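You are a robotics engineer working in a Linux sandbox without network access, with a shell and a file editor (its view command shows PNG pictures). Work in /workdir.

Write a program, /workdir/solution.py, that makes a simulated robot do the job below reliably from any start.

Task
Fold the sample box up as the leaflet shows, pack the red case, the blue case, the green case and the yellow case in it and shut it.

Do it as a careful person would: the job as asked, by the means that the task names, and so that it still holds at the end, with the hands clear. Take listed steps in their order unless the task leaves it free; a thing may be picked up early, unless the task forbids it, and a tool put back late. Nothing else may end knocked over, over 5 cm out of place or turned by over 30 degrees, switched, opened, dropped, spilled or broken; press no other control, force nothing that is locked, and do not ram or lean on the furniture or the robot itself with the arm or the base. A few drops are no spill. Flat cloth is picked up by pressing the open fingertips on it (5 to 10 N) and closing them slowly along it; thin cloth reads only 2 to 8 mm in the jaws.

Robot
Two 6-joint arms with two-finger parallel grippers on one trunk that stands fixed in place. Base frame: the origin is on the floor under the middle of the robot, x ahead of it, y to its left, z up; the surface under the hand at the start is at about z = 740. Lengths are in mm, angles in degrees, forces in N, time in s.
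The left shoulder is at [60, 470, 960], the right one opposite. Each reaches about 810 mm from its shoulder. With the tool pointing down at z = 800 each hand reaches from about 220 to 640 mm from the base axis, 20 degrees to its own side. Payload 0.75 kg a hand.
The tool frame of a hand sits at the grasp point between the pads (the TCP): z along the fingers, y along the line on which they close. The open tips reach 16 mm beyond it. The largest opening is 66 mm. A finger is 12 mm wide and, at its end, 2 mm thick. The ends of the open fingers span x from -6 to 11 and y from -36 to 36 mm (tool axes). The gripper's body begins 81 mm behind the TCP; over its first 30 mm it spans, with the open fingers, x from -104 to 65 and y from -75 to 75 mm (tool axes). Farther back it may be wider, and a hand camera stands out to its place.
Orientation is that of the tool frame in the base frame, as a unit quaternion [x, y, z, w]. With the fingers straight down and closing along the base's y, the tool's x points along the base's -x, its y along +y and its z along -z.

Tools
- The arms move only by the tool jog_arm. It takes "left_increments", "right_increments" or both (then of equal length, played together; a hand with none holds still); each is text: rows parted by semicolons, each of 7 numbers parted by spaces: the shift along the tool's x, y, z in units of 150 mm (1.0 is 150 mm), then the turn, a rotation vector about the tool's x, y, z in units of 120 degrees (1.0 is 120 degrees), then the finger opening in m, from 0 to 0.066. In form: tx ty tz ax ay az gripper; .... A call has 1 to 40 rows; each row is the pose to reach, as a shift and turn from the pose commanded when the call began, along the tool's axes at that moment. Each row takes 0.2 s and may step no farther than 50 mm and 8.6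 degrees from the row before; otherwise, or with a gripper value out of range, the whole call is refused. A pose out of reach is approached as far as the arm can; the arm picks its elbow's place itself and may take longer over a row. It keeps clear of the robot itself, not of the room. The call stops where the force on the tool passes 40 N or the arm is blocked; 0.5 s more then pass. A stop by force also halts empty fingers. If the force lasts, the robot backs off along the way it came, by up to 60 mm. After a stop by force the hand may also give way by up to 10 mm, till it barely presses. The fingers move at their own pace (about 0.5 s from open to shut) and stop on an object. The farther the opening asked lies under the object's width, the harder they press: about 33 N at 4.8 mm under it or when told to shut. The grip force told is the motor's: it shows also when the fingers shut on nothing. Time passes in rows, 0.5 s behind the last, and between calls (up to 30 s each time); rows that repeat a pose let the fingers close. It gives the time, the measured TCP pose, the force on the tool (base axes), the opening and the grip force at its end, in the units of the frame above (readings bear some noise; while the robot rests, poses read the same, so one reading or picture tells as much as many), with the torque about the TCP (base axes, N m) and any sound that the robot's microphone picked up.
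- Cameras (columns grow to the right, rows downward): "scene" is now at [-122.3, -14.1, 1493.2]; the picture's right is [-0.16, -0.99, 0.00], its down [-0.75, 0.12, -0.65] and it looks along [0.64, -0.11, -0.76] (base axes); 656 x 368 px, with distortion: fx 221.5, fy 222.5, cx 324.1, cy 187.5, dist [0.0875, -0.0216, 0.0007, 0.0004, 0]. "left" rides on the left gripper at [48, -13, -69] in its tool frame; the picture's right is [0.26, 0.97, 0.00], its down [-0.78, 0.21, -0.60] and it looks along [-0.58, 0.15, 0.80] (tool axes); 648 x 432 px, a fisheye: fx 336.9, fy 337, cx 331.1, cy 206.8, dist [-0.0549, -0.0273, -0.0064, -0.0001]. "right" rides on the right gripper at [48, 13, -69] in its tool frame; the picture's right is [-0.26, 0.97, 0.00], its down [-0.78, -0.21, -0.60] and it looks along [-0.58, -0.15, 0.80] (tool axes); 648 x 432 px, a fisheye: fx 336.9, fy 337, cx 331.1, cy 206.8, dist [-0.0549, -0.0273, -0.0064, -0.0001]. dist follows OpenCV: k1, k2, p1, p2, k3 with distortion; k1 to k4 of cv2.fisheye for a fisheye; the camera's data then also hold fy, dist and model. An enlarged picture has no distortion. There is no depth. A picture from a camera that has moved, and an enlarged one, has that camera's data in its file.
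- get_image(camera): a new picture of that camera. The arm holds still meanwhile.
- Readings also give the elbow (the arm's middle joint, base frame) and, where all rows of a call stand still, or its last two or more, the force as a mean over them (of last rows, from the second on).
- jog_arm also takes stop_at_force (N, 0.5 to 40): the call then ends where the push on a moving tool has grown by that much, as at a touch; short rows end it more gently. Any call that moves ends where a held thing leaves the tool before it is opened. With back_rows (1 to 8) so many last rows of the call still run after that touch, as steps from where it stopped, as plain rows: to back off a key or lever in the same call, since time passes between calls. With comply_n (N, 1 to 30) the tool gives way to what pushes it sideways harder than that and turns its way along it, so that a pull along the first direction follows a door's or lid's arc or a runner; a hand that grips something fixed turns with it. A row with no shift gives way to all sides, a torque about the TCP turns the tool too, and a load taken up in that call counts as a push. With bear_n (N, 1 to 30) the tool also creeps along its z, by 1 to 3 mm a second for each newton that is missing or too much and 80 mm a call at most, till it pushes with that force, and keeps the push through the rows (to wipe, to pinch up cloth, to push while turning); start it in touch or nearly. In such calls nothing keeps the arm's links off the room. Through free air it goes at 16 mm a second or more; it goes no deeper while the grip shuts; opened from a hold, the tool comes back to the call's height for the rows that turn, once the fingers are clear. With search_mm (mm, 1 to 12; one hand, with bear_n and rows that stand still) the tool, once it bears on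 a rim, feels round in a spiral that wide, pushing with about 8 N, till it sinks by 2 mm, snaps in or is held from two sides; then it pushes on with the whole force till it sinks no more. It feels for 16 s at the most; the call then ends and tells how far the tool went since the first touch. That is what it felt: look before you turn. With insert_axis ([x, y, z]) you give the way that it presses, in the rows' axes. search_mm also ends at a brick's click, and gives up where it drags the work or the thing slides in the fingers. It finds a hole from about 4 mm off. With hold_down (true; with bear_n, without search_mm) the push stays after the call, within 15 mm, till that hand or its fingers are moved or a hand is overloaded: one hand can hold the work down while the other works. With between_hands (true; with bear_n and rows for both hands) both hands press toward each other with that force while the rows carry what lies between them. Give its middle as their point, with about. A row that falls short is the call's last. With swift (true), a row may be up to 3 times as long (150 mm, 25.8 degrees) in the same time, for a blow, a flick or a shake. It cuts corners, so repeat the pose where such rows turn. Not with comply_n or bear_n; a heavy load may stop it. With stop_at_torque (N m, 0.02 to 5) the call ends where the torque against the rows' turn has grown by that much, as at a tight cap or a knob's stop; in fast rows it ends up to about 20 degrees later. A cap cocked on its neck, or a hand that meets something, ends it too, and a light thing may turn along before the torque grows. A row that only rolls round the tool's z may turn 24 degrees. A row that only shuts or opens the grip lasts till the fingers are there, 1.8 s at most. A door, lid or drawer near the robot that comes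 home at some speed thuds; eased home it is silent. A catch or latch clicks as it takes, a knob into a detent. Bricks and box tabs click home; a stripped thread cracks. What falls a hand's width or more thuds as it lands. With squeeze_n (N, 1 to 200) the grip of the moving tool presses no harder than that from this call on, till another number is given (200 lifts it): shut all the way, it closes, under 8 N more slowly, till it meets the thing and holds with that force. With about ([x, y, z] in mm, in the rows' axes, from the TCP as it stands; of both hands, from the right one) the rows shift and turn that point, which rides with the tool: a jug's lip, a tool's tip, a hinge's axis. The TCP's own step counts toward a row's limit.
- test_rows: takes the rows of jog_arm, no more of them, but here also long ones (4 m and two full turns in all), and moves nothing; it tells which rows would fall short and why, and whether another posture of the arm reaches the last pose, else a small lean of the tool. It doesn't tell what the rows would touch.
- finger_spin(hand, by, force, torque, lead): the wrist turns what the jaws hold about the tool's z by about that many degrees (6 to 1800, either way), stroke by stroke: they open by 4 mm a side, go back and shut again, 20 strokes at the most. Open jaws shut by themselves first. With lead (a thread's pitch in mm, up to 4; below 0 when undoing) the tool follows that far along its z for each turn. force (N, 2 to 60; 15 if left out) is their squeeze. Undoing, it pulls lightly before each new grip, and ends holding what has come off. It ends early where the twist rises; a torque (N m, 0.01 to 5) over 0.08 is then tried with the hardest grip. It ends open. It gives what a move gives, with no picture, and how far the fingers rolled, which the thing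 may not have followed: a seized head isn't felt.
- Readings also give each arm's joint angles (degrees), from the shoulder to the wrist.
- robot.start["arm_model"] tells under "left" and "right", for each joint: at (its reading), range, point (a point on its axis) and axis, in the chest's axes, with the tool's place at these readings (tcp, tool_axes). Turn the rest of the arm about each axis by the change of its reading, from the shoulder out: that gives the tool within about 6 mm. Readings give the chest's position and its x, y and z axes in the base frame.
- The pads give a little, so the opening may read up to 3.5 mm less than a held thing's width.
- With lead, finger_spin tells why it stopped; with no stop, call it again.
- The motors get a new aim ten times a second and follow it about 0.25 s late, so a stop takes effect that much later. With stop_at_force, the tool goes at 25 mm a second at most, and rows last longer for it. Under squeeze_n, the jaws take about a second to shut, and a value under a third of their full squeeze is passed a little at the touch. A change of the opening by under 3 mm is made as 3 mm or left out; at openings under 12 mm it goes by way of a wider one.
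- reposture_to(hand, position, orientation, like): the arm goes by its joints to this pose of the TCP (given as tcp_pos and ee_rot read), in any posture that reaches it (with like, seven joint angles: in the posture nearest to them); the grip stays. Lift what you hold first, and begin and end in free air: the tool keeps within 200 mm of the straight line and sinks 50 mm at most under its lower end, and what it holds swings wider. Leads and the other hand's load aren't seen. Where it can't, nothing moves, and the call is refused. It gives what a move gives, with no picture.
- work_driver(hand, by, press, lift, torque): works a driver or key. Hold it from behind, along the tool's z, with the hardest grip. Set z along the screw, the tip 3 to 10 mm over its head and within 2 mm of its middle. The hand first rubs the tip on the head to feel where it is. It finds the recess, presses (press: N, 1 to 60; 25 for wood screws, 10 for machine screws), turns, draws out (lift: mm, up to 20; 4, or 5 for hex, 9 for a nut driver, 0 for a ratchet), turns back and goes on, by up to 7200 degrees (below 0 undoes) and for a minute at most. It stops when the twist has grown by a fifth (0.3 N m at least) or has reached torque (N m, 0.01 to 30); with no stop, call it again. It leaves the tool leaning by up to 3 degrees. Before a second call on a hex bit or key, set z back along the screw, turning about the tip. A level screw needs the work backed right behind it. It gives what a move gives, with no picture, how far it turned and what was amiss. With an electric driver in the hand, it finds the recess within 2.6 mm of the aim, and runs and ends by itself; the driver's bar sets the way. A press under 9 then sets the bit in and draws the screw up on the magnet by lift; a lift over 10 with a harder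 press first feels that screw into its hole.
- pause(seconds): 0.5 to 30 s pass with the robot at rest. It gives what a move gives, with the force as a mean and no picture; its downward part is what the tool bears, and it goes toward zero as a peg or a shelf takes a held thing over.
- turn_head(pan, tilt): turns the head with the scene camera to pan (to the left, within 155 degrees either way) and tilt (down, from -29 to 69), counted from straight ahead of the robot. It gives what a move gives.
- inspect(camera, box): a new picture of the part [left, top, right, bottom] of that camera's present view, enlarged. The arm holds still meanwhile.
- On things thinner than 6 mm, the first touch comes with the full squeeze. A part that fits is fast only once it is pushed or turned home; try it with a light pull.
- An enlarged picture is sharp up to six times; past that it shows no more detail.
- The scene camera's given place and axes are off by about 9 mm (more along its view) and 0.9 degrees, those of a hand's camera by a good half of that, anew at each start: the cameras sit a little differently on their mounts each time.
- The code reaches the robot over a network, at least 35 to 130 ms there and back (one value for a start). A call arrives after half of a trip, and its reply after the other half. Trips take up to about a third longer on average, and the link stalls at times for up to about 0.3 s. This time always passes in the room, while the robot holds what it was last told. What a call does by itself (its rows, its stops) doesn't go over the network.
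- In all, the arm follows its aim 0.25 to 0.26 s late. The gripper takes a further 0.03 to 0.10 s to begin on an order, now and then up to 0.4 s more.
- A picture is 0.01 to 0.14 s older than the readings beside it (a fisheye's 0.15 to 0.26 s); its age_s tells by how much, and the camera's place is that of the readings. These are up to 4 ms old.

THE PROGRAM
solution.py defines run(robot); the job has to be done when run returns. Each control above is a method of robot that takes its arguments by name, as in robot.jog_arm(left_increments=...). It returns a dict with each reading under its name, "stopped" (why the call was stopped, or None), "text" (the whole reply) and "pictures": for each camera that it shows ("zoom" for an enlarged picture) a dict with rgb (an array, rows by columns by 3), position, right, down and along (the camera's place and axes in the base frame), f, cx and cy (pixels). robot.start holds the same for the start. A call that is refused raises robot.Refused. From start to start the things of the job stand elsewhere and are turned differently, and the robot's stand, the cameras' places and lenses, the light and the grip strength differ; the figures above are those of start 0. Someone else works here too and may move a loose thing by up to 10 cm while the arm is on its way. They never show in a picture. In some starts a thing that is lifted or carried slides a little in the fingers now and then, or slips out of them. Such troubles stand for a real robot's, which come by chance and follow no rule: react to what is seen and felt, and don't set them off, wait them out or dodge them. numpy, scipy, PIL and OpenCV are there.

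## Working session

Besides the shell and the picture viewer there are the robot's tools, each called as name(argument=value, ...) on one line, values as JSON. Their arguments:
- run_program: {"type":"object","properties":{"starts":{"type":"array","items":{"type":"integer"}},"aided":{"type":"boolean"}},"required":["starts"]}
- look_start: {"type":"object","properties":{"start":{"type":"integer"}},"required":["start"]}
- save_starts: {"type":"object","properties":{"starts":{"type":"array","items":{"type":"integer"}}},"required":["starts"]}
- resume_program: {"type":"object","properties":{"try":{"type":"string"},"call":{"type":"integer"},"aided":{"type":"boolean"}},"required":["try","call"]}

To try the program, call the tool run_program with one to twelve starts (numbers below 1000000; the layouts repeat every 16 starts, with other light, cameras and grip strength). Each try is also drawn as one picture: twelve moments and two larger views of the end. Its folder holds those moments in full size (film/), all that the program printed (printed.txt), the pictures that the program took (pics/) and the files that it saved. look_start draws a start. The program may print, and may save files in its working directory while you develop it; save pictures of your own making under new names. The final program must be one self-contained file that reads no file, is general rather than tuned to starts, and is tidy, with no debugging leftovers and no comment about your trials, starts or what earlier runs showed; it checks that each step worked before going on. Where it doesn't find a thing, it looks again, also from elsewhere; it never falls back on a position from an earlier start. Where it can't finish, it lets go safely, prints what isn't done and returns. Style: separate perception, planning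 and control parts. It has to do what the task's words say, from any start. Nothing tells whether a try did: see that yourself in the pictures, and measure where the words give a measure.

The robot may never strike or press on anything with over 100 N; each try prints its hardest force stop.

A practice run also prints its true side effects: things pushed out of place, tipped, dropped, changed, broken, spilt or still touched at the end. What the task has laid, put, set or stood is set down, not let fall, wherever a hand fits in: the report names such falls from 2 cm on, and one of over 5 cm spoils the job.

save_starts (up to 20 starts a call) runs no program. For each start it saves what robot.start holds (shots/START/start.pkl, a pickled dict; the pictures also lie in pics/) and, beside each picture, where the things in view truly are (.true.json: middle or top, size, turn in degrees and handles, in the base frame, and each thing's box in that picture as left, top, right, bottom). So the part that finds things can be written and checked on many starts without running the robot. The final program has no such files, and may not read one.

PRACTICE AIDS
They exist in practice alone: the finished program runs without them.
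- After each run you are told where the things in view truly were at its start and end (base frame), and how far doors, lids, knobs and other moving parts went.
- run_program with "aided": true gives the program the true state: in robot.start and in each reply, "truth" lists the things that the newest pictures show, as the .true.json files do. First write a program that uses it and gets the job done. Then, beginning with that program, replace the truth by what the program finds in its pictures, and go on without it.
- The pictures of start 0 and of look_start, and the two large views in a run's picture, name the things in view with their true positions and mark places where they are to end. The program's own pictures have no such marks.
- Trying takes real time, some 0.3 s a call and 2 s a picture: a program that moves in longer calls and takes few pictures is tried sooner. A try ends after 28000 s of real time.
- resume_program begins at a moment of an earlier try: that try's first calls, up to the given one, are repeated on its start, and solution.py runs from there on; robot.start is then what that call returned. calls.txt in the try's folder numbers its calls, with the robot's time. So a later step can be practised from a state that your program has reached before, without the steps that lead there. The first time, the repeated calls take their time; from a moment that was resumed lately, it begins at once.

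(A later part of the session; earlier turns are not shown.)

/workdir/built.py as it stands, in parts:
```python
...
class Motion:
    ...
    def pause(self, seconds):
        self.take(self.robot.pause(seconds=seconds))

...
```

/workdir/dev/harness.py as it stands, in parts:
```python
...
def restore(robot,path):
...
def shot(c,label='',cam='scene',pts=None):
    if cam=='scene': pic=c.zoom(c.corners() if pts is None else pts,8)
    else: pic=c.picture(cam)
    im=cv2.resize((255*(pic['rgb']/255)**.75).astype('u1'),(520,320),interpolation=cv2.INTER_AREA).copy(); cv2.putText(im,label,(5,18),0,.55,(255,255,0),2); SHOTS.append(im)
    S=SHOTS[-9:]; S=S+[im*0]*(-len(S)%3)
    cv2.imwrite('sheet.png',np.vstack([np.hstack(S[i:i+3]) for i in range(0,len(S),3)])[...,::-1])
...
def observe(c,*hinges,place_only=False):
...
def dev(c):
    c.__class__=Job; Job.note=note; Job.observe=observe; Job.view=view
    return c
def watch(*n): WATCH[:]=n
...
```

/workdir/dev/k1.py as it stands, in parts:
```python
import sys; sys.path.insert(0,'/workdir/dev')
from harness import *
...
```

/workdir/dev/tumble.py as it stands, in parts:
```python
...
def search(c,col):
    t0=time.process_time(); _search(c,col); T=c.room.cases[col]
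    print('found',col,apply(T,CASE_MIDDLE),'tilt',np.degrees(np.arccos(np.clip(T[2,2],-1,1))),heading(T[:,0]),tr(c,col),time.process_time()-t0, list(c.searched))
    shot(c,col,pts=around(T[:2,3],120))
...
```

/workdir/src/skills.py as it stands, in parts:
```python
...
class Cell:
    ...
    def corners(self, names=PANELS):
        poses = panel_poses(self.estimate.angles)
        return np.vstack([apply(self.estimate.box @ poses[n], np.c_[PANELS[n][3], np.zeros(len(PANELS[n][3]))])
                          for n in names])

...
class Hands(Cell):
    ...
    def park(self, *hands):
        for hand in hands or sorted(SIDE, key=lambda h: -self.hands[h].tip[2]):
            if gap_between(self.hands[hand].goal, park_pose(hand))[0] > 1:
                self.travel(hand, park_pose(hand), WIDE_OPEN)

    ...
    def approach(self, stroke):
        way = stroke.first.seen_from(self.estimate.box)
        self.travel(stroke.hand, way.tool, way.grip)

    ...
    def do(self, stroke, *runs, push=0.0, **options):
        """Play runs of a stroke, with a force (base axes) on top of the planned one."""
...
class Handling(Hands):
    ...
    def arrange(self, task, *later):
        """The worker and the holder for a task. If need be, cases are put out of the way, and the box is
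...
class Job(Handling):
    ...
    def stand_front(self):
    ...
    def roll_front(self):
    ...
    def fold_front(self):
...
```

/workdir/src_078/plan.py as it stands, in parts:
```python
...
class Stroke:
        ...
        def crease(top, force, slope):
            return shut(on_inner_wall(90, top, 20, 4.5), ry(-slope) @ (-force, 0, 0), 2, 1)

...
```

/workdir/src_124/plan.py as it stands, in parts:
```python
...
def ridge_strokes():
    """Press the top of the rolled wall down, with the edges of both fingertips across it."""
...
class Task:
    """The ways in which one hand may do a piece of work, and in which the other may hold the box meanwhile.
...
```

```bash
cd /workdir; grep -n "def roll_strokes" -B32 -A42 src/plan.py; for f in runs/11[2-7]_start*/out.txt runs/124*/out.txt; do python3 - $f <<'EOF'
import sys,re
L=open(sys.argv[1]).read().split('\n')
for i,l in enumerate(L):
    if ' crease tip' in l:
        s=next((x for x in L[i:] if x.startswith('sync')),'')
        e=next((k for k in range(i,len(L)) if L[k].startswith('CHECKPOINT front call')),len(L))
        last=[x for x in L[i:e] if x.startswith('sync')]
        g=lambda n,s:(re.search(n+r':-?\d+/(-?\d+)',s) or [0,'?'])[1]
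        print(sys.argv[1][5:16],l[3:4],l[16:90],'top',g('top',s),'inner',g('inner',s),'R',sum(' roll tip' in x for x in L[i:e]),'rock',sum(' rock tip' in x for x in L[i:e]),'end',g('top',last[-1]) if last else '')
EOF
done
```

```text
259-                     leave=[Way(at(a, 6), pace=10) for a in np.linspace(end, 0.6 * end, 5)[1:]]
260-                     + [Way(at(0.6 * end, 16, 6), 16), Way(at(0.6 * end, 16, 6, 63 - height), pace=12)])
261-
262-
263-def on_inner_wall(front, top, inner, radius):
264-    """In the front wall's crease frame: (x, z) of a point on the back of the inner wall at these angles."""
265-    def way(angle):
266-        return vec(cos(angle), sin(angle))
267-    return (WALL_H * way(front) + (TOP_V - INNER_V) * way(front + top) + CARD / 2 * way(front + top + inner - 90)
268-            + radius * way(front + top + inner))
269-
270-
271-def locking_runs(flip, lean):
272-    """Pinch the front wall and the inner wall at their foot and get the tabs into their slots: by dragging
273-    the inner wall down with the grip eased, or by rocking the hand so that the inner finger sinks."""
274-    def at(z, grip, down=0.0, tilt=0.0, **how):
275-        return Way(jaws((-4.2, z), 0, tilt, 0, flip, lean), grip, (0, 0, -down), **how)
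276-    return dict(pinch=[at(16, 0, pace=1.5, rest=3, snap=True)],
277-                again=[at(14, 22, rest=2, snap=True), at(12, 22, 3, pace=2, rest=1), at(12, 0, 3, rest=4, snap=True)],
278-                drag=[at(16, 0, 6, pace=1, rest=5), at(14, 0, 14, pace=1, rest=2), at(12, 0, 22, pace=1, rest=2)],
279-                rock=[at(16, 18, 2, rest=2, snap=True), at(16, 18, tilt=-7, pace=3, rest=1), at(16, 0, tilt=-7, rest=4, snap=True),
280-                      at(16, 0, 4, -2, pace=3), at(16, 0, 4, 14, pace=3, rest=1)],
281-                leave=[at(14, 14, rest=2, snap=True), at(14, 28, rest=2), at(62, 28, pace=12)])
282-
283-
284-def pinch_strokes():
285-    for hand, along, lean, flip in variants((0,), (0, 15, -15)):
286-        runs = locking_runs(flip, lean)
287-        yield Stroke(hand, crease_frame("front", along), cost=abs(lean), hover=runs["leave"][-1:],
288-                     reach=[Way(runs["pinch"][0].tool, 28, pace=10)], **runs)
289-
290-
291:def roll_strokes(front, top, inner):
292-    """Stand the front wall up, from the table or from where it has sprung back to. Then either crease its top,
293-    by a push close to it, or roll the inner wall over with the inner finger while the outer one backs the
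294-    front wall."""
295-    for hand, along, lean, flip in variants((0,), (0, 15, -15)):
296-        def shut(point, push=0.0):
297-            return Way(jaws(point, -1, -50, 0, flip, lean), 0, (-push, 0, 0), 6)
298-
299-        def behind(angles, radius, force=0.0, least=0.0, off=0.0, pace=4, rest=0):
300-            wall, total = angles[0], sum(angles)
301-            slope = np.interp(total, (160, 180, 202, 225, 243), (50, 37, 20, 6, 0))
302-            point = on_inner_wall(*angles, radius) + off * vec(sin(total), -cos(total))
303-            opening = np.clip((CARD / 2 + 2 + off - point @ (sin(wall), -cos(wall))) / sin(wall + slope), least, 64)
304-            push = np.minimum(ry(-total) @ (0, 0, force), (-min(force, 2), 0, 0))
305-            return Way(jaws(point, -1, -slope, opening, flip, lean), opening, push, pace, rest)
306-        least = 48 * (top + inner < 100)
307-        if front < 20:
308-            end = on_inner_wall(0, 1, 14, INNER_H)
309-            hover = shut((end[0] + 8, 11))
310-            stand = [shut((end[0] + 8, 1.5))] + [
311-                shut(on_inner_wall(*angles, INNER_H) - grip * vec(sin(26), cos(26)), 1.5) for angles, grip in
312-                (((0, 1, 14), end[1] - 1), ((6, 5, 22), 13), ((14, 10, 28), 15), ((30, 10, 30), 16))]
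313-            stand += [behind((a, 16, 16), r, 3, w, pace=6) for a, r, w in ((45, 28, 12), (60, 25, 24), (75, 22, 36), (90, 20, 36))]
314-        else:
315-            hover = behind((front, top, inner), 26, 0, least, 13)
316-            stand = [behind((a, top, inner), 26, 3, least, pace=6) for a in np.linspace(front, 90, 5)]
317-        bend = max(inner, 8) + 8
318-        yield Stroke(hand, crease_frame("front", along), cost=abs(lean), hover=[hover], stand=stand,
319-                     crease=[behind((90, a, bend), r, force, w, pace=3, rest=1) for a, r, force, w in
320-                             ((30, 20, 8, 36), (45, 19, 8, 36), (60, 16, 9, 34), (74, 13, 11, 0), (88, 11, 13, 0), (100, 11, 16, 0))
321-                             if a > top],
322-                     back=[behind((a, t, bend - 8), r, 0, 36, off, 8) for a, t, r, off in ((90, 70, 13, 0), (70, 57, 20, 3), (50, 57, 26, 13))],
323-                     roll=[behind((90, t, i), r, force, w, pace=3) for t, i, r, force, w in
324-                           ((78, 10, 27, 5, 48), (92, 14, 28, 7, 42), (97, 28, 30, 10, 0), (97, 42, 32, 7, 0), (97, 56, 35, 6, 0))
325-                           if t + i > top + inner + 8],
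326-                     swing=[Way(jaws((x, 12 + 0.12 * (x + 23.5)), -1, slope, 3.5 - x, flip, lean), 3.5 - x - squeeze, pace=1.5)
327-                            for x, slope, squeeze in ((-23.5, 4, 0), (-18, 7, 6), (-13, 7, 6))],
328-                     **locking_runs(flip, lean))
329-
330-
331-def ridge_strokes():
332-    """Press the top of the rolled wall down, with the edges of both fingertips across it."""
333-    for hand, along, lean, flip in variants((0, -30, 30), (0, 10, -10)):
117_start58 r [-7.4 -1.2 35.4] off [-0.5 -1.2 -1.8] F [-1.7  2.9  9. ] w 23.4 8.5   top 50 inner 16 R 1 rock 2 end 89
117_start60 r [-6.1 -1.1 34.2] off [ 0.8 -1.1 -2.9] F [-3.3  2.9  6.1] w 22.9 9.8   top 50 inner 28 R 1 rock 0 end 88
117_start61 r [-7.7 -0.2 35. ] off [-0.8 -0.2 -2.1] F [-1.3  3.9  8.9] w 23.0 8.2   top 49 inner 18 R 1 rock 0 end 89
117_start63 r [-8.2 -1.7 34.8] off [-1.3 -1.7 -2.3] F [-2.4  2.8  8.4] w 22.8 6.9   top 48 inner 20 R 1 rock 2 end 89
117_start78 r [-6.9 -2.5 35.4] off [-0.  -2.5 -1.7] F [-3.4  3.2  9.8] w 22.5 6.5   top 50 inner 16 R 1 rock 2 end 89
124_start64 r [-7.8 -2.1 37. ] off [-1.  -2.1 -0.1] F [-0.7  0.8 12.2] w 22.7 6.1   top 54 inner 8 R 1 rock 0 end 89
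124_start65 r [-9.   0.7 37.7] off [-2.2  0.7  0.6] F [-5.4  2.7  9.2] w 22.8 6.7   top 47 inner 16 R 1 rock 2 end 89
124_start66 r [-6.8 -0.7 33.9] off [ 0.  -0.7 -3.2] F [-4.2  2.9  8.5] w 22.5 8.0   top 43 inner 28 R 1 rock 2 end 88
124_start67 r [-5.7 -0.1 39.4] off [ 1.2 -0.1  2.3] F [ 1.3  0.7 15.5] w 24.2 6.7   top 53 inner 5 R 1 rock 1 end 89
124_start68 r [-7.9 -0.9 36.4] off [-1.  -0.9 -0.7] F [-1.5  1.5 10.3] w 22.9 8.2   top 49 inner 16 R 1 rock 2 end 89
124_start69 r [-9.  -0.5 35.7] off [-2.1 -0.5 -1.5] F [-3.4  4.8  8.3] w 22.8 7.9   top 48 inner 20 R 1 rock 0 end 90
124_start70 r [-7.3 -1.4 38.1] off [-0.4 -1.4  1. ] F [ 1.1  0.9 14.2] w 23.7 6.7   top 49 inner 13 R 1 rock 0 end 89
124_start71 r [-6.4 -0.9 35.9] off [ 0.4 -0.9 -1.3] F [-0.3  1.4 13.5] w 24.1 10.0   top 44 inner 30 R 7 rock 14 end 82
```

```bash
cd /workdir; grep -n "def jaws" -A14 src/plan.py; python3 - <<'EOF'
import sys; sys.path.insert(0,'/workdir/dev'); from sub import sub
sub('plan.py',("(88, 11, 13, 0), (100, 11, 16, 0))","(88, 11, 13, 0), (100, 11, 16, 0),\n                              (100, 8, 19, 0), (100, 6, 22, 0), (100, 4, 24, 0))"))
EOF
cat > dev/crease.py <<'EOF'
from harness import *
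def test(robot,path):
    c=dev(restore(robot,path)); c.made=collections.Counter()
    w,h=c.stand_front(); watch('front','top','inner')
    runs=w.runs['crease']
    for k in range(len(runs)):
        w.runs['one']=runs[k:k+1]; c.do(w,'one')
        if k in (5,7,8): shot(c,str(k),pts=c.corners(['front']))
    c.motion.pause(3); c.do(w,'back'); watch(); c.park(w.hand); c.do(h,'leave'); c.park(); c.observe('front','top','inner')
    return c
EOF
cat > solution.py <<'EOF'
import sys; sys.path.insert(0,'/workdir/dev')
from crease import *
@guarded
def run(robot):
    c=test(robot,'124_start71/cp_410.pkl')
    c.fold_front()
EOF
```

```text
136:def jaws(point, finger, tilt, opening, flip, lean=0.0):
137-    """The tool in a crease frame, closing across the crease, with a fingertip (1: the outer one, -1: the
138-    inner one) at point (x, z). Tilt raises the outer one; lean turns the hand about the line between them."""
139-    across = vec(cos(tilt), 0, sin(tilt))
140-    z = ry(-tilt) @ vec(0, sin(lean), -cos(lean))
141-    middle = vec(point[0], 0, point[1]) + ry(-tilt) @ vec(-finger * opening / 2, 0, TIP_HALF_WIDTH * abs(sin(lean)))
142-    return tip_at(middle, np.stack([np.cross(flip * across, z), flip * across, z], 1))
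143-
144-
145-class Stroke:
146-    """What one hand does, as named runs of waypoints in the box frame; the first waypoint is in free air."""
147-
148-    def __init__(self, hand, frame=np.eye(4), cost=0.0, **runs):
149-        self.hand, self.cost, self.frame = hand, cost, frame
150-        self.runs = {name: [way.seen_from(frame) for way in ways] for name, ways in runs.items()}
```

resume_program(try="124_start71", call=410, aided=true)

```text
start 71: the program ran to its end; ended at 1578 s after 449 calls; force stops 0; side effects: none; picture: runs/125_start71/film.png
truly, at the start (base frame, mm): sample box middle [441.0, -74.0, 741.0], turned 2.0 degrees; red case middle [447.0, -301.0, 749.0], turned 25.0 degrees; sample box inside top [441.0, -72.0, 743.0], turned 2.0 degrees; blue case middle [640.0, -215.0, 749.0], turned 4.0 degrees; green case middle [548.0, 286.0, 749.0], turned 66.0 degrees; yellow case middle [316.0, 267.0, 749.0], turned -51.0 degrees; sample box lid flap middle [433.0, 209.0, 741.0], turned to 0.0 degrees (shut 90.0, open 0.0); sample box lid middle [435.0, 119.0, 741.0], turned to 0.0 degrees (shut 90.0, open 0.0); sample box left lid wing middle [331.0, 119.0, 741.0], turned to 0.0 degrees (shut 90.0, open 0.0); sample box left front ear middle [330.0, -179.0, 741.0], turned to -0.0 degrees (shut 90.0, open 0.0); sample box wall top middle [444.0, -199.0, 741.0], turned to -0.0 degrees (shut 90.0, open 0.0); sample box front wall middle [444.0, -173.0, 741.0], turned to -0.0 degrees (shut 90.0, open 0.0); sample box inner wall middle [445.0, -225.0, 741.0], turned to 0.0 degrees (shut 90.0, open 0.0); sample box back wall middle [438.0, 25.0, 741.0], turned to -0.0 degrees (shut 90.0, open 0.0); sample box left side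 middle [327.0, -77.0, 741.0], turned to 0.0 degrees (shut 90.0, open 0.0); sample box left back ear middle [324.0, 21.0, 741.0], turned to 0.0 degrees (shut 90.0, open 0.0)
truly, at the end (base frame, mm): sample box middle [335.0, -30.0, 742.0], turned -3.0 degrees; red case middle [447.0, -301.0, 749.0], turned 25.0 degrees; sample box inside top [335.0, -28.0, 743.0], turned -3.0 degrees; blue case middle [640.0, -215.0, 749.0], turned 4.0 degrees; green case middle [548.0, 286.0, 749.0], turned 66.0 degrees; yellow case middle [376.0, 402.0, 749.0], turned 0.0 degrees; sample box lid flap middle [349.0, 253.0, 742.0], turned to 0.2 degrees (shut 90.0, open 0.0); sample box left lid wing middle [241.0, 171.0, 742.0], turned to 0.3 degrees (shut 90.0, open 0.0); sample box lid middle [345.0, 163.0, 741.0], turned to 0.0 degrees (shut 90.0, open 0.0); sample box wall top middle [331.0, -103.0, 787.0], turned to 82.7 degrees (shut 90.0, open 0.0); sample box front wall middle [331.0, -107.0, 764.0], turned to 89.4 degrees (shut 90.0, open 0.0); sample box right lid wing middle [449.0, 161.0, 742.0], turned to 0.6 degrees (shut 90.0, open 0.0); sample box inner wall middle [331.0, -100.0, 765.0], turned to 96.3 degrees (shut 90.0, open 0.0); sample box left front ear middle [268.0, -100.0, 765.0], turned to 89.6 degrees (shut 90.0, open 0.0); sample box right front ear middle [394.0, -106.0, 764.0], turned to 89.6 degrees (shut 90.0, open 0.0); sample box back wall middle [340.0, 69.0, 742.0], turned to -0.0 degrees (shut 90.0, open 0.0)
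truly, parts that move: sample box lid flap turns from 90 (shut) to 0 (open) degrees: 0 at the start, 0 to 0.5 on the way, 0.2 at the end; sample box lid turns from 90 (shut) to 0 (open) degrees: 0 at the start, -0.3 to 0.2 on the way, 0 at the end; sample box left lid wing turns from 90 (shut) to 0 (open) degrees: 0 at the start, 0 to 0.5 on the way, 0.3 at the end; sample box left front ear turns from 90 (shut) to 0 (open) degrees: -0 at the start, -29.3 to 138.9 on the way, 89.6 at the end; sample box wall top turns from 90 (shut) to 0 (open) degrees: -0 at the start, -0 to 87.3 on the way, 82.7 at the end; sample box front wall turns from 90 (shut) to 0 (open) degrees: -0 at the start, -0.2 to 90.7 on the way, 89.4 at the end; sample box inner wall turns from 90 (shut) to 0 (open) degrees: 0 at the start, -0.1 to 118.2 on the way, 96.3 at the end; sample box back wall turns from 90 (shut) to 0 (open) degrees: -0 at the start, -0.3 to 1.4 on the way, -0 at the end
```

```bash
cd /workdir; head -17 runs/125_start71/out.txt | cut -c1-170; grep -c " roll tip" runs/125_start71/out.txt; grep "^sync" runs/125_start71/out.txt | cut -c1-130 | tail -12
```

```text
   l reach tip [11.5 -1.8  8.2] off [ 1.6 -1.8  0.9] F [-3.5  2.   1.3] w 36.4 0.1  
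   l pinch tip [ 0.2 -1.   8.7] off [ 0.3 -1.   2.2] F [ 2.9 -2.5 -0.9] w 2.2 13.8  
   l press tip [-0.4 -0.1  7.4] off [-0.3 -0.1  3.5] F [ 1.3 -2.  19.5] w 2.2 14.5  
   r stand tip [-0.5  0.2 55.6] off [-0.8  0.2  0.2] F [ 2.  -0.6  2.8] w 36.4 0.5  
   r one tip [-6.5  0.6 53. ] off [-1.3  0.6  1. ] F [ 4.6 -0.9  4. ] w 36.5 0.6  [90.6, 20.7, 20.8, [358.0, -42.0]]
   r one tip [-11.    0.5  48.7] off [-2.3  0.5  2.7] F [ 3.6 -1.1  7.2] w 37.1 1.6  [90.7, 29.8, 25.0, [358.0, -42.0]]
   r one tip [-9.3 -0.8 41.1] off [-0.5 -0.8  0.1] F [-0.5  2.1  7.4] w 36.0 2.9  [85.7, 54.9, 25.5, [358.0, -41.0]]
   r one tip [-7.8 -0.9 36.4] off [ 0.2 -0.9 -3.3] F [-2.8  3.3  6.6] w 29.2 2.9  [80.3, 81.2, 24.7, [358.0, -41.0]]
   r one tip [-7.5 -1.3 35.9] off [-0.3 -1.3 -2.9] F [-4.9  3.8  6.7] w 25.7 8.5  [80.8, 87.3, 26.2, [358.0, -41.0]]
   r one tip [-7.6 -1.1 36.6] off [-0.7 -1.1 -0.5] F [-2.9  2.6  9.4] w 24.1 10.3  [81.6, 83.8, 34.6, [358.0, -41.0]]
   r one tip [-7.  -1.3 36.3] off [-1.5 -1.3 -2.5] F [-3.8  4.8  9.6] w 21.8 11.5  [82.5, 79.1, 45.3, [358.0, -42.0]]
   r one tip [-6.6 -1.6 36.2] off [-2.  -1.6 -3.9] F [-7.1  4.6  7.9] w 20.2 14.9  [83.1, 76.6, 52.1, [358.0, -42.0]]
   r one tip [-6.3 -1.7 35.9] off [-2.6 -1.7 -5.3] F [-5.7  5.   9.5] w 19.1 13.1  [83.7, 74.8, 57.4, [357.0, -42.0]]
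   r back tip [43.7  1.2 56. ] off [1.7 1.2 0.8] F [-0.9  1.7 -1.3] w 38.9 0.0  [49.0, 47.1, 36.5, [357.0, -42.0]]
   l leave tip [ 4.5 -0.1 58.5] off [ 2.6 -0.1  3.6] F [ 0.9  0.2 -1.1] w 20.3 0.0  
sync 457 [356. -43.  -2.] err [ 0.6 -0.4  0.2]  inner:23/36 top:60/47 fe-:87/84 front:49/49 fe+:85/83 side+:86/86 side-:86/87
   l reach tip [11.4  0.3  4.9] off [ 1.5  0.3 -2.5] F [-2.6  2.   1.4] w 35.8 0.1  
11
sync 496 [356. -40.  -2.] err [0.3 0.6 0.2]  inner:55/65 top:56/47 fe-:89/85 front:51/52 fe+:85/84 side+:86/86 side-:86/87
sync 530 [353. -37.  -3.] err [ 0.7  0.2 -0.2]  inner:60/68 top:56/47 fe-:88/85 front:50/52 fe+:84/84 side+:86/86 side-:86/87
sync 563 [351. -43.  -2.] err [ 1.4  0.4 -0. ]  inner:64/69 top:51/47 fe-:89/85 front:50/52 fe+:85/84 side+:86/86 side-:86/89
sync 596 [351. -43.  -2.] err [ 0.4 -0.6  0.6]  inner:66/69 top:50/47 fe-:87/85 front:52/52 fe+:84/84 side+:86/86 side-:86/87
sync 631 [347. -40.  -2.] err [0.5 0.  0.2]  inner:63/70 top:54/47 fe-:89/85 front:51/52 fe+:85/84 side+:87/86 side-:86/87
sync 664 [346. -39.  -3.] err [ 0.6 -0.2  0.4]  inner:67/70 top:50/47 fe-:88/85 front:52/52 fe+:85/84 side+:86/86 side-:86/87
sync 698 [341. -37.  -3.] err [ 1.5 -0.3  0.2]  inner:61/70 top:56/47 fe-:88/85 front:51/52 fe+:86/84 side+:86/86 side-:86/87
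sync 733 [342. -37.  -3.] err [-0.4 -0.5  0.2]  inner:62/70 top:56/47 fe-:88/85 front:51/52 fe+:87/84 side+:86/86 side-:86/87
sync 772 [342. -35.  -3.] err [ 0.3 -1.   0.2]  inner:61/70 top:55/47 fe-:86/85 front:52/52 fe+:86/84 side+:86/86 side-:86/87
sync 806 [336. -31.  -3.] err [ 0.4 -0.5  0.2]  inner:61/70 top:56/47 fe-:87/85 front:52/52 fe+:86/84 side+:86/86 side-:86/87
sync 841 [333. -31.  -3.] err [-1.5  0.5  0.3]  inner:103/101 top:75/78 fe-:87/90 front:89/90 fe+:86/90 side+:91/92 side-:89/89
sync 859 [333. -31.  -3.] err [-1.5  0.1  0.3]  inner:102/96 top:76/83 fe-:92/90 front:88/89 fe+:85/90 side+:89/89 side-:89/89
```

View /workdir/runs/125_start71/sheet.png

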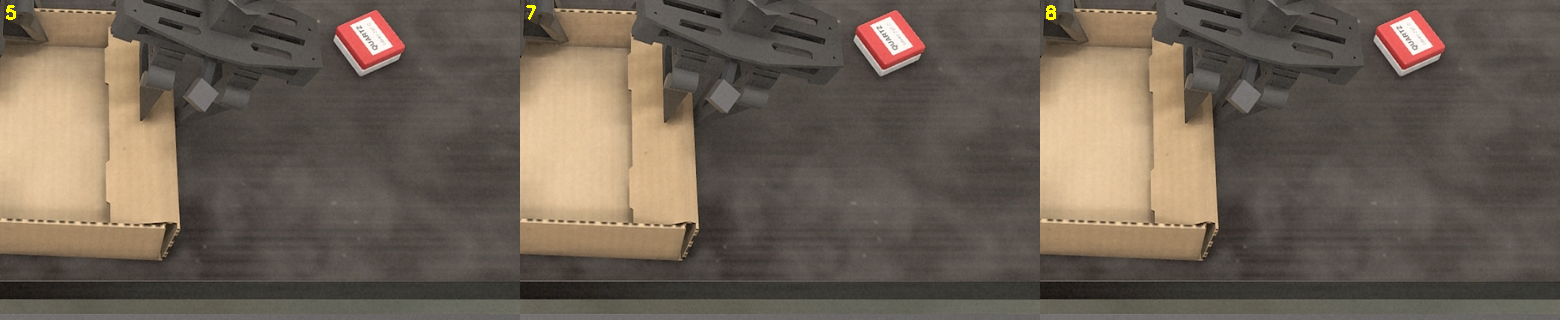

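```bash
cd /workdir; python3 - <<'EOF'
import sys; sys.path.insert(0,'/workdir/dev'); from sub import sub
sub('plan.py',("(88, 11, 13, 0), (100, 11, 16, 0),\n                              (100, 8, 19, 0), (100, 6, 22, 0), (100, 4, 24, 0))","(88, 11, 13, 0), (100, 11, 16, 0))"),
("def behind(angles, radius, force=0.0, least=0.0, off=0.0, pace=4, rest=0):","def behind(angles, radius, force=0.0, least=0.0, off=0.0, pace=4, rest=0, inward=2.0):"),
("(-min(force, 2), 0, 0))","(-min(force, inward), 0, 0))"),
("r, force, w, pace=3, rest=1) for a, r, force, w in","r, force, w, pace=3, rest=1, inward=6) for a, r, force, w in"))
s=open('/workdir/dev/crease.py').read().replace("        if k in (5,7,8): shot(c,str(k),pts=c.corners(['front']))\n",""); open('/workdir/dev/crease.py','w').write(s)
EOF
cat > solution.py <<'EOF'
import sys; sys.path.insert(0,'/workdir/dev')
from crease import *
@guarded
def run(robot):
    c=test(robot,'124_start71/cp_410.pkl')
    c.roll_front(); c.park(); c.observe('front','top','inner')
EOF
```

```text
(no output)
```

resume_program(try="124_start71", call=410, aided=true)

```text
start 71: the program ran to its end; ended at 833 s after 79 calls; force stops 0; side effects: none; picture: runs/126_start71/film.png
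truly, at the start (base frame, mm): sample box middle [441.0, -74.0, 741.0], turned 2.0 degrees; red case middle [447.0, -301.0, 749.0], turned 25.0 degrees; sample box inside top [441.0, -72.0, 743.0], turned 2.0 degrees; blue case middle [640.0, -215.0, 749.0], turned 4.0 degrees; green case middle [548.0, 286.0, 749.0], turned 66.0 degrees; yellow case middle [316.0, 267.0, 749.0], turned -51.0 degrees; sample box lid flap middle [433.0, 209.0, 741.0], turned to 0.0 degrees (shut 90.0, open 0.0); sample box lid middle [435.0, 119.0, 741.0], turned to 0.0 degrees (shut 90.0, open 0.0); sample box left lid wing middle [331.0, 119.0, 741.0], turned to 0.0 degrees (shut 90.0, open 0.0); sample box left front ear middle [330.0, -179.0, 741.0], turned to -0.0 degrees (shut 90.0, open 0.0); sample box wall top middle [444.0, -199.0, 741.0], turned to -0.0 degrees (shut 90.0, open 0.0); sample box front wall middle [444.0, -173.0, 741.0], turned to -0.0 degrees (shut 90.0, open 0.0); sample box inner wall middle [445.0, -225.0, 741.0], turned to 0.0 degrees (shut 90.0, open 0.0); sample box back wall middle [438.0, 25.0, 741.0], turned to -0.0 degrees (shut 90.0, open 0.0); sample box left side middle [327.0, -77.0, 741.0], turned to 0.0 degrees (shut 90.0, open 0.0); sample box left back ear middle [324.0, 21.0, 741.0], turned to 0.0 degrees (shut 90.0, open 0.0)
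truly, at the end (base frame, mm): sample box middle [355.0, -42.0, 741.0], turned -2.0 degrees; red case middle [447.0, -301.0, 749.0], turned 25.0 degrees; sample box inside top [355.0, -40.0, 743.0], turned -2.0 degrees; blue case middle [640.0, -215.0, 749.0], turned 4.0 degrees; green case middle [548.0, 286.0, 749.0], turned 66.0 degrees; yellow case middle [376.0, 402.0, 749.0], turned 0.0 degrees; sample box lid flap middle [363.0, 241.0, 742.0], turned to 0.4 degrees (shut 90.0, open 0.0); sample box left lid wing middle [257.0, 157.0, 742.0], turned to 0.4 degrees (shut 90.0, open 0.0); sample box wall top middle [353.0, -115.0, 787.0], turned to 80.5 degrees (shut 90.0, open 0.0); sample box lid middle [361.0, 151.0, 742.0], turned to -0.1 degrees (shut 90.0, open 0.0); sample box front wall middle [353.0, -119.0, 764.0], turned to 89.4 degrees (shut 90.0, open 0.0); sample box left front ear middle [290.0, -113.0, 765.0], turned to 89.6 degrees (shut 90.0, open 0.0); sample box inner wall middle [353.0, -111.0, 765.0], turned to 98.5 degrees (shut 90.0, open 0.0); sample box right front ear middle [416.0, -117.0, 763.0], turned to 89.6 degrees (shut 90.0, open 0.0); sample box right lid wing middle [465.0, 151.0, 742.0], turned to 0.5 degrees (shut 90.0, open 0.0)
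truly, parts that move: sample box lid flap turns from 90 (shut) to 0 (open) degrees: 0 at the start, 0 to 0.4 on the way, 0.4 at the end; sample box lid turns from 90 (shut) to 0 (open) degrees: 0 at the start, -0.1 to 0 on the way, -0.1 at the end; sample box left lid wing turns from 90 (shut) to 0 (open) degrees: 0 at the start, 0 to 0.4 on the way, 0.4 at the end; sample box left front ear turns from 90 (shut) to 0 (open) degrees: -0 at the start, -0 to 97.4 on the way, 89.6 at the end; sample box wall top turns from 90 (shut) to 0 (open) degrees: -0 at the start, -0 to 98 on the way, 80.5 at the end; sample box front wall turns from 90 (shut) to 0 (open) degrees: -0 at the start, -0 to 90.7 on the way, 89.4 at the end; sample box inner wall turns from 90 (shut) to 0 (open) degrees: 0 at the start, 0 to 107.9 on the way, 98.5 at the end; sample box back wall turns from 90 (shut) to 0 (open) degrees: -0 at the start, -0 to 0.2 on the way, 0.1 at the end
```

```bash
cd /workdir; cut -c1-150 runs/126_start71/out.txt | grep -v "^   l"
```

```text
   r stand tip [-0.2  1.2 56.3] off [-0.5  1.2  0.8] F [ 3.1 -1.4  2.2] w 36.4 0.1  
   r one tip [-5.6  1.5 53.8] off [-0.4  1.5  1.8] F [ 4.2 -0.5  4.5] w 36.4 0.3  [90.7, 19.9, 20.4, [356.0, -42.0]]
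   r one tip [-10.2   1.7  49.8] off [-1.6  1.7  3.8] F [ 4.9 -1.   6. ] w 36.7 1.1  [90.7, 28.7, 24.8, [356.0, -42.0]]
   r one tip [-12.8   0.8  44.1] off [-4.   0.8  3.1] F [1.2 1.3 8.1] w 35.8 4.0  [90.5, 44.2, 25.2, [356.0, -42.0]]
   r one tip [-12.8   0.6  42.3] off [-4.7  0.6  2.5] F [0.7 0.6 7.9] w 31.0 4.6  [90.5, 56.2, 25.4, [356.0, -42.0]]
   r one tip [-8.4  0.2 38. ] off [-1.3  0.2 -0.8] F [-3.   4.1  4.6] w 25.0 7.2  [84.5, 81.8, 24.9, [356.0, -42.0]]
   r one tip [-8.4  0.2 36.4] off [-1.5  0.2 -0.8] F [-1.1  2.7  7.5] w 23.0 6.6  [85.2, 91.0, 24.9, [356.0, -42.0]]
   r back tip [43.4  1.3 56.5] off [1.4 1.3 1.3] F [-1.3  1.1 -0.9] w 39.1 0.1  [50.9, 51.7, 11.2, [356.0, -42.0]]
sync 451 [357. -43.  -3.] err [ 1.8  0.2 -0.1]  inner:3/11 top:60/52 fe-:86/84 front:51/51 fe+:84/84 side+:87/86 side-:86/87
   r stand tip [-12.   -1.7  41.5] off [ 0.5 -1.7 -1.1] F [ 2.1 -1.9  2. ] w 48.1 0.1  
   ( stopped in row 27 (right hand): the held thing left the tool; the commanded pose is now the measured one )
   r roll tip [-12.9  -0.8  16.5] off [-2.7 -0.8  2.8] F [ 3.1 -2.5  6.8] w 28.1 2.6  
   r swing tip [-8.8 -0.8 15.6] off [-4.  -0.8  1.4] F [-5.8  2.5  0.9] w 21.2 21.6  
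   r pinch tip [-4.8 -0.5 17.6] off [-0.6 -0.5  1.6] F [-3.2  1.8 -0.5] w 10.1 20.8  
   r drag tip [-4.5 -1.3  9.9] off [-0.3 -1.3 -2.1] F [-2.2  1.8 13.8] w 10.3 9.9  
   r rock tip [-1.7 -1.1 15. ] off [ 2.5 -1.1 -1. ] F [ 5.3 -3.2  2.8] w 12.6 22.6  
   r rock tip [-1.2 -1.  14.1] off [ 3.  -1.  -1.9] F [ 7.  -3.2  4. ] w 12.8 22.8 click, click 
   r leave tip [-5.  -0.9 63. ] off [-0.8 -0.9  1. ] F [ 0.1 -0.6 -0.7] w 27.7 0.1  
sync 489 [355. -43.  -2.] err [-0.1  0.2  0.5]  inner:89/98 top:90/80 fe-:85/90 front:90/89 fe+:84/90 side+:91/92 side-:90/89
CHECKPOINT end call 489
```

```bash
cd /workdir; grep -n "def ridge_strokes" -A10 src/plan.py; python3 - <<'EOF'
import sys; sys.path.insert(0,'/workdir/dev'); from sub import sub
sub('plan.py',("pace=3, rest=1, inward=6)","pace=3, rest=1, inward=a / 12)"))
EOF
cat > solution.py <<'EOF'
import sys; sys.path.insert(0,'/workdir/dev')
from crease import *
@guarded
def run(robot):
    c=test(robot,'124_start71/cp_410.pkl')
    c.roll_front(); c.park(); c.observe('front','top','inner')
    s,_=c.arrange(Task(ridge_strokes())); c.approach(s); c.aim(s); watch('front','top','inner')
    c.do(s,'press'); c.do(s,'press',push=-8*UP); c.do(s,'leave'); c.park(); c.observe('front','top','inner')
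EOF
```

```text
331:def ridge_strokes():
332-    """Press the top of the rolled wall down, with the edges of both fingertips across it."""
333-    for hand, along, lean, flip in variants((0, -30, 30), (0, 10, -10)):
334-        R = rx(lean) @ rz(90 * flip) @ HAND_DOWN
335-        T = tip_at((along, -WALL_V + 4.5, WALL_H + CARD), R)
336-        yield Stroke(hand, cost=abs(lean) + abs(along) / 3, hover=[Way(raised(T, 14), 20)],
337-                     press=[Way(T, force=(0, 0, -force), pace=4, rest=3) for force in (10, 22, 31)],
338-                     leave=[Way(T, pace=4), Way(raised(T, 25))])
339-
340-
341-def lift_strokes(flap, angle=30):
```

resume_program(try="124_start71", call=410, aided=true)

```text
start 71: the program ran to its end; ended at 847 s after 96 calls; force stops 0; side effects: none; picture: runs/127_start71/film.png
truly, at the start (base frame, mm): sample box middle [441.0, -74.0, 741.0], turned 2.0 degrees; red case middle [447.0, -301.0, 749.0], turned 25.0 degrees; sample box inside top [441.0, -72.0, 743.0], turned 2.0 degrees; blue case middle [640.0, -215.0, 749.0], turned 4.0 degrees; green case middle [548.0, 286.0, 749.0], turned 66.0 degrees; yellow case middle [316.0, 267.0, 749.0], turned -51.0 degrees; sample box lid flap middle [433.0, 209.0, 741.0], turned to 0.0 degrees (shut 90.0, open 0.0); sample box lid middle [435.0, 119.0, 741.0], turned to 0.0 degrees (shut 90.0, open 0.0); sample box left lid wing middle [331.0, 119.0, 741.0], turned to 0.0 degrees (shut 90.0, open 0.0); sample box left front ear middle [330.0, -179.0, 741.0], turned to -0.0 degrees (shut 90.0, open 0.0); sample box wall top middle [444.0, -199.0, 741.0], turned to -0.0 degrees (shut 90.0, open 0.0); sample box front wall middle [444.0, -173.0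, 741.0], turned to -0.0 degrees (shut 90.0, open 0.0); sample box inner wall middle [445.0, -225.0, 741.0], turned to 0.0 degrees (shut 90.0, open 0.0); sample box back wall middle [438.0, 25.0, 741.0], turned to -0.0 degrees (shut 90.0, open 0.0); sample box left side middle [327.0, -77.0, 741.0], turned to 0.0 degrees (shut 90.0, open 0.0); sample box left back ear middle [324.0, 21.0, 741.0], turned to 0.0 degrees (shut 90.0, open 0.0)
truly, at the end (base frame, mm): sample box middle [358.0, -41.0, 741.0], turned -2.0 degrees; red case middle [447.0, -301.0, 749.0], turned 25.0 degrees; sample box inside top [358.0, -39.0, 743.0], turned -2.0 degrees; blue case middle [640.0, -215.0, 749.0], turned 4.0 degrees; green case middle [548.0, 286.0, 749.0], turned 66.0 degrees; yellow case middle [376.0, 402.0, 749.0], turned 0.0 degrees; sample box lid flap middle [368.0, 242.0, 742.0], turned to 0.4 degrees (shut 90.0, open 0.0); sample box left lid wing middle [261.0, 159.0, 742.0], turned to 0.4 degrees (shut 90.0, open 0.0); sample box lid middle [365.0, 152.0, 742.0], turned to 0.0 degrees (shut 90.0, open 0.0); sample box wall top middle [355.0, -114.0, 787.0], turned to 89.9 degrees (shut 90.0, open 0.0); sample box front wall middle [355.0, -118.0, 764.0], turned to 89.3 degrees (shut 90.0, open 0.0); sample box left front ear middle [292.0, -112.0, 764.0], turned to 89.6 degrees (shut 90.0, open 0.0); sample box inner wall middle [356.0, -110.0, 764.0], turned to 89.2 degrees (shut 90.0, open 0.0); sample box right front ear middle [418.0, -116.0, 763.0], turned to 89.6 degrees (shut 90.0, open 0.0); sample box right lid wing middle [469.0, 152.0, 742.0], turned to 0.4 degrees (shut 90.0, open 0.0)
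truly, parts that move: sample box lid flap turns from 90 (shut) to 0 (open) degrees: 0 at the start, 0 to 0.4 on the way, 0.4 at the end; sample box lid turns from 90 (shut) to 0 (open) degrees: 0 at the start, -0.1 to 0 on the way, 0 at the end; sample box left lid wing turns from 90 (shut) to 0 (open) degrees: 0 at the start, 0 to 0.4 on the way, 0.4 at the end; sample box left front ear turns from 90 (shut) to 0 (open) degrees: -0 at the start, -0 to 96.9 on the way, 89.6 at the end; sample box wall top turns from 90 (shut) to 0 (open) degrees: -0 at the start, -0 to 97.1 on the way, 89.9 at the end; sample box front wall turns from 90 (shut) to 0 (open) degrees: -0 at the start, -0.2 to 90.7 on the way, 89.3 at the end; sample box inner wall turns from 90 (shut) to 0 (open) degrees: 0 at the start, 0 to 110.2 on the way, 89.2 at the end; sample box back wall turns from 90 (shut) to 0 (open) degrees: -0 at the start, -0.4 to 0.3 on the way, -0 at the end
```

```bash
cd /workdir; cut -c1-150 runs/127_start71/out.txt | grep -v "^   l"
```

```text
   r stand tip [ 0.3 -0.2 55.6] off [ 0.  -0.2  0.2] F [ 3.2 -1.1  2.6] w 36.0 0.4  
   r one tip [-5.9  0.4 52.8] off [-0.7  0.4  0.8] F [ 4.5 -0.5  4.3] w 36.2 0.7  [90.6, 20.4, 20.2, [358.0, -42.0]]
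   r one tip [-10.8   0.3  48.2] off [-2.2  0.3  2.2] F [ 3.5 -0.9  7.6] w 36.7 1.7  [90.7, 30.6, 24.8, [358.0, -42.0]]
   r one tip [-13.4  -0.1  42.3] off [-4.6 -0.1  1.3] F [-1.   2.6  7.9] w 37.4 3.2  [90.5, 47.1, 25.2, [358.0, -42.0]]
   r one tip [-12.9  -0.7  41.4] off [-4.9 -0.7  1.6] F [1.3 1.3 9.4] w 30.1 4.5  [89.4, 60.4, 25.2, [358.0, -42.0]]
   r one tip [-9.3 -1.1 37.3] off [-2.1 -1.1 -1.6] F [0.8 1.4 4.3] w 24.8 4.9  [85.0, 84.6, 24.1, [358.0, -42.0]]
   r one tip [-9.7 -1.  36.1] off [-2.8 -1.  -1.1] F [1.7 0.8 5.6] w 23.0 5.4  [85.8, 92.2, 24.0, [358.0, -42.0]]
   r back tip [43.2  0.9 57.1] off [1.2 0.9 1.8] F [-1.1  0.9 -0.3] w 39.2 0.0  [50.1, 52.7, 11.2, [358.0, -42.0]]
sync 448 [359. -42.  -3.] err [ 1.4  0.4 -0.1]  inner:5/11 top:57/53 fe-:84/84 front:50/50 fe+:83/84 side+:87/86 side-:85/87
   r stand tip [-11.9  -1.7  41.3] off [ 0.3 -1.7 -2.2] F [ 3.4 -2.2  2.3] w 48.1 0.7  
   ( stopped in row 30 (right hand): the held thing left the tool; the commanded pose is now the measured one )
   r roll tip [-12.6  -1.   15.7] off [-2.4 -1.   2. ] F [ 4.4 -0.4  6.3] w 27.9 2.3  
   r swing tip [-8.4 -0.9 14.9] off [-3.6 -0.9  0.7] F [-4.   1.  -2.1] w 21.1 19.9  
   r pinch tip [-4.9 -0.9 16.8] off [-0.7 -0.9  0.8] F [-1.9  1.  -1.3] w 11.2 17.9  
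   r again tip [-1.6 -1.2  8.1] off [ 2.6 -1.2 -3.9] F [-0.6 -0.2  0.7] w 8.5 22.8  
   r drag tip [-1.6 -1.3  7.9] off [ 2.6 -1.3 -4.1] F [-3.2  0.4 13.1] w 8.8 10.2  
   r rock tip [-1.4 -1.1 14. ] off [ 2.8 -1.1 -2. ] F [ 7.4 -4.   5.6] w 12.4 23.1 click, click 
   r leave tip [-5.7 -1.3 63.1] off [-1.5 -1.3  1.1] F [-0.1  0.1 -0.2] w 27.7 0.0  
sync 483 [358. -42.  -2.] err [-0.1 -0.6  0.2]  inner:96/100 top:82/79 fe-:85/90 front:90/90 fe+:84/90 side+:91/92 side-:88/89
   r press tip [ -0.7 -75.3  46.9] off [-0.7 -3.2 -1. ] F [ 0.6 -0.3 23.2] w 20.0 0.0  [89.4, 89.8, 89.3, [358.0, -40.0]]
   r press tip [ -0.6 -75.5  46.9] off [-0.6 -3.4 -1. ] F [-0.6 -0.2 28.9] w 20.0 0.1  [89.4, 89.9, 89.2, [358.0, -40.0]]
   r leave tip [  1.9 -72.2  73.9] off [ 1.9 -0.1  1. ] F [-0.4  0.6 -1.2] w 20.2 0.0  [89.3, 89.9, 89.2, [358.0, -41.0]]
sync 506 [358. -42.  -2.] err [0.3 0.4 0.2]  inner:81/89 top:98/90 fe-:84/90 front:90/89 fe+:83/90 side+:92/92 side-:89/89
CHECKPOINT end call 506
```

```bash
cd /workdir; sed -n '/== side+ t/,/slid to/p' runs/124_start66/out.txt | cut -c1-260 | head -12; echo ...; sed -n '/== wing- t/,/CHECKPOINT wing- call/p' runs/124_start66/out.txt | cut -c1-190 | head -48; echo; sed -n '/== front ear+ t/,/CHECKPOINT/p' runs/124_start64/out.txt | grep "slid\|sync" | cut -c1-130
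```

```text
== side+ t 54.6
   r press tip [ -3.  -30.9   3.3] off [-3.  -0.9 -0.9] F [-3.1 -2.3 13.3] w 0.0 25.4  
   l press tip [  0.2 192.8   2.8] off [0.2 2.8 0. ] F [-0.   1.4 14.9] w 0.0 23.0  
['right hand out of reach, approached as far as the arm can: row 8 (row 8: joint 6 at its end (1 is at the shoulder); short by 10.0 mm and 2.0 degrees)']
   STOP a pose was out of reach
sync 66 [444. -20.  16.] err [ 0.2 -0.   0.2]  side+:-0/0
   r press tip [ -1.7 -30.7   2. ] off [-1.7 -0.7 -0.8] F [-1.5 -1.7 11.1] w 0.0 26.0  
   l press tip [ -1.3 192.4   2.9] off [-1.3  2.4  0.1] F [-2.1  1.7 10.1] w 0.0 25.1  
   slid to [345.7 -39.   -3.1] for [342.5 -35. ] -4.15 2 hands
...
== wing- t 1143.5
   r press tip [ -0.9 -33.1   2.2] off [-0.9 -3.1 -0.6] F [-1.6 -2.6 12.2] w 0.0 23.8  
   l press tip [ -2.6 192.1   2.9] off [-2.6  2.1  0.1] F [-1.7  1.  12. ] w 0.0 25.7  
   slid to [382.1  10.8  -2.8] for [380.  10.] -4.15 2 hands
sync 700 [381.   8.  -2.] err [-0.2 -2.  -0.6]  
   l touch tip [11.5 -0.9  2.4] off [-0.2 -0.9  0.9] F [ 3.  -3.  11.1] w 66.0 0.6  
   l draw tip [11.  -0.3  1.7] off [ 9.4 -0.3  0.3] F [12.5 -4.1 17.6] w 66.0 1.4  
   l draw tip [10.9 -0.3  1.7] off [ 9.3 -0.3  0.3] F [16.4 -2.6 15.8] w 66.0 0.5  
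   l draw tip [11.  -0.3  1.7] off [ 9.3 -0.3  0.3] F [16.6 -3.1 21.6] w 66.0 1.1  
   l draw tip [10.9 -0.4  1.7] off [ 9.2 -0.4  0.3] F [16.3 -4.6 20.9] w 66.0 1.5  
   l draw tip [10.9 -0.4  1.7] off [ 9.2 -0.4  0.3] F [18.5 -4.7 22.6] w 66.0 1.7  
   l draw tip [10.9 -0.2  1.7] off [ 9.2 -0.2  0.2] F [20.2 -2.7 20.7] w 66.0 1.1  
   l draw tip [10.7 -0.2  1.7] off [ 9.1 -0.2  0.3] F [22.3 -4.5 25.3] w 66.0 1.2  
   l press tip [11.1 -0.7  2. ] off [ 6.5 -0.7  0.5] F [ 3.3 -2.3 36.6] w 65.8 0.0  
   STOP stopped in row 2 (left hand): the force on the tool passed its limit at 41 N (the readings are from after the stop); the commanded pose is now the measured one
sync 731 [382.   8.  -2.] err [ 0.4 -2.  -0.4]  top:92/88 inner:85/92 wing-:2/0
   l touch tip [14.3 -2.5  1.8] off [ 2.7 -2.5  0.3] F [-0.4 -0.8 12.6] w 65.8 0.1  
   l draw tip [13.8 -1.5  1. ] off [12.2 -1.5 -0.5] F [13.6 -4.4 18.7] w 66.0 0.9  
   l draw tip [13.7 -1.4  0.9] off [12.1 -1.4 -0.6] F [16.8 -7.  23. ] w 66.0 0.5  
   l draw tip [13.7 -1.4  0.8] off [12.  -1.4 -0.7] F [18.1 -7.1 26.8] w 66.0 1.3  
   l draw tip [13.6 -1.4  0.8] off [12.  -1.4 -0.7] F [21.6 -6.5 27.8] w 66.0 0.9  
   l draw tip [13.6 -1.4  0.8] off [11.9 -1.4 -0.7] F [20.4 -4.6 26.6] w 66.0 1.4  
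   l draw tip [13.6 -1.4  0.8] off [11.9 -1.4 -0.7] F [21.4 -4.3 25.3] w 66.0 1.4  
   l draw tip [13.5 -1.4  0.8] off [11.8 -1.4 -0.7] F [23.7 -5.9 26.2] w 66.0 1.2  
   l press tip [13.8 -1.8  0.9] off [ 9.2 -1.8 -0.6] F [ 4.  -3.5 34.9] w 66.0 0.3  
   STOP stopped in row 2 (left hand): the force on the tool passed its limit at 41 N (the readings are from after the stop); the commanded pose is now the measured one
sync 760 [382.   9.  -2.] err [ 0.4 -1.6 -0.4]  wing-:2/0
   l touch tip [13.  -2.6  1.7] off [ 1.4 -2.6  0.3] F [ 1.3 -1.2 13.8] w 66.0 0.0  
   l draw tip [12.6 -1.9  1.2] off [11.  -1.9 -0.3] F [12.  -3.9 15.1] w 66.0 0.1  
   l draw tip [12.5 -1.9  1.2] off [10.9 -1.9 -0.3] F [14.6 -6.  21.7] w 66.0 0.2  
   l draw tip [12.5 -1.9  1.1] off [10.9 -1.9 -0.4] F [16.7 -6.7 24.8] w 66.0 0.3  
   l draw tip [12.5 -1.8  1.1] off [10.8 -1.8 -0.4] F [17.7 -5.5 25.7] w 66.0 0.1  
   l draw tip [12.3 -1.8  1.1] off [10.7 -1.8 -0.4] F [19.5 -6.  24.2] w 66.0 0.2  
   l draw tip [12.3 -1.8  1.1] off [10.7 -1.8 -0.4] F [22.  -5.8 27.4] w 66.0 0.1  
   l draw tip [12.3 -1.8  1.1] off [10.7 -1.8 -0.4] F [22.3 -6.2 26.7] w 66.0 0.4  
   STOP stopped in row 5 (left hand): the force on the tool passed its limit at 43 N (the readings are from after the stop); the commanded pose is now the measured one
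sync 791 [382.   8.  -2.] err [ 0.4 -2.  -0.4]  wing-:3/0
   l touch tip [12.5 -1.7  1.6] off [ 0.9 -1.7  0.2] F [ 4.4 -3.9 13.7] w 66.0 0.1  
   l draw tip [12.2 -0.9  1.1] off [10.5 -0.9 -0.4] F [12.7 -5.  15.3] w 66.0 0.1  
   l draw tip [12.2 -0.9  1.1] off [10.6 -0.9 -0.4] F [13.9 -5.6 18.9] w 66.0 0.3  
   l draw tip [12.1 -0.9  1. ] off [10.5 -0.9 -0.5] F [15.1 -5.2 22.4] w 66.0 0.5  
   l draw tip [12.1 -0.9  1. ] off [10.4 -0.9 -0.5] F [15.4 -4.8 23.8] w 66.0 0.1  
   l draw tip [12.1 -0.9  1. ] off [10.4 -0.9 -0.5] F [17.1 -3.7 21.7] w 66.0 0.0  
   l draw tip [12.  -0.8  1. ] off [10.3 -0.8 -0.5] F [19.6 -3.  21.7] w 66.0 0.2  
   l draw tip [11.9 -0.8  1. ] off [10.3 -0.8 -0.5] F [24.1 -5.6 27.9] w 66.0 0.5  
   STOP stopped in row 5 (left hand): the force on the tool passed its limit at 42 N (the readings are from after the stop); the commanded pose is now the measured one
sync 819 [382.   8.  -2.] err [ 0.4 -2.  -0.4]  wing-:3/0
   l touch tip [11.8 -1.2  2.2] off [ 0.2 -1.2  0.7] F [ 1.6 -1.7 14. ] w 66.0 0.0  

   slid to [345.9 -22.4   7.9] for [342.5 -20. ] 7.74 2 hands
sync 279 [378. -11.  19.] err [-0.7  0.2 -0.6]  
   slid to [341.1 -23.1   7.3] for [342.5 -20. ] 7.74 2 hands
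sync 309 [370. -14.  17.] err [-1.1  0.3 -0.5]  
   slid to [343.6 -22.2   8.1] for [342.5 -20. ] 7.74 2 hands
sync 339 [365. -17.  15.] err [ 0.  -0.3 -0.5]  
   slid to [339.3 -23.    7. ] for [342.5 -20. ] 7.74 2 hands
sync 370 [360. -17.  13.] err [ 0.7 -0.6  0.1]  
   slid to [347.  -23.8   9. ] for [342.5 -20. ] 7.74 2 hands
sync 397 [357. -18.  12.] err [-0.5  0.8 -0.9]  
   slid to [342.8 -22.7   8. ] for [342.5 -20. ] 7.74 2 hands
sync 428 [351. -18.  11.] err [-0.7  0.9 -0.1]  
   slid to [329.6 -22.7  11.1] for [330. -20.] 11.18 2 hands
sync 454 [333. -20.  12.] err [-1.   0.8 -0.3]  
sync 481 [333. -18.  12.] err [0.3 2.  0.1]  fe+:80/80
```

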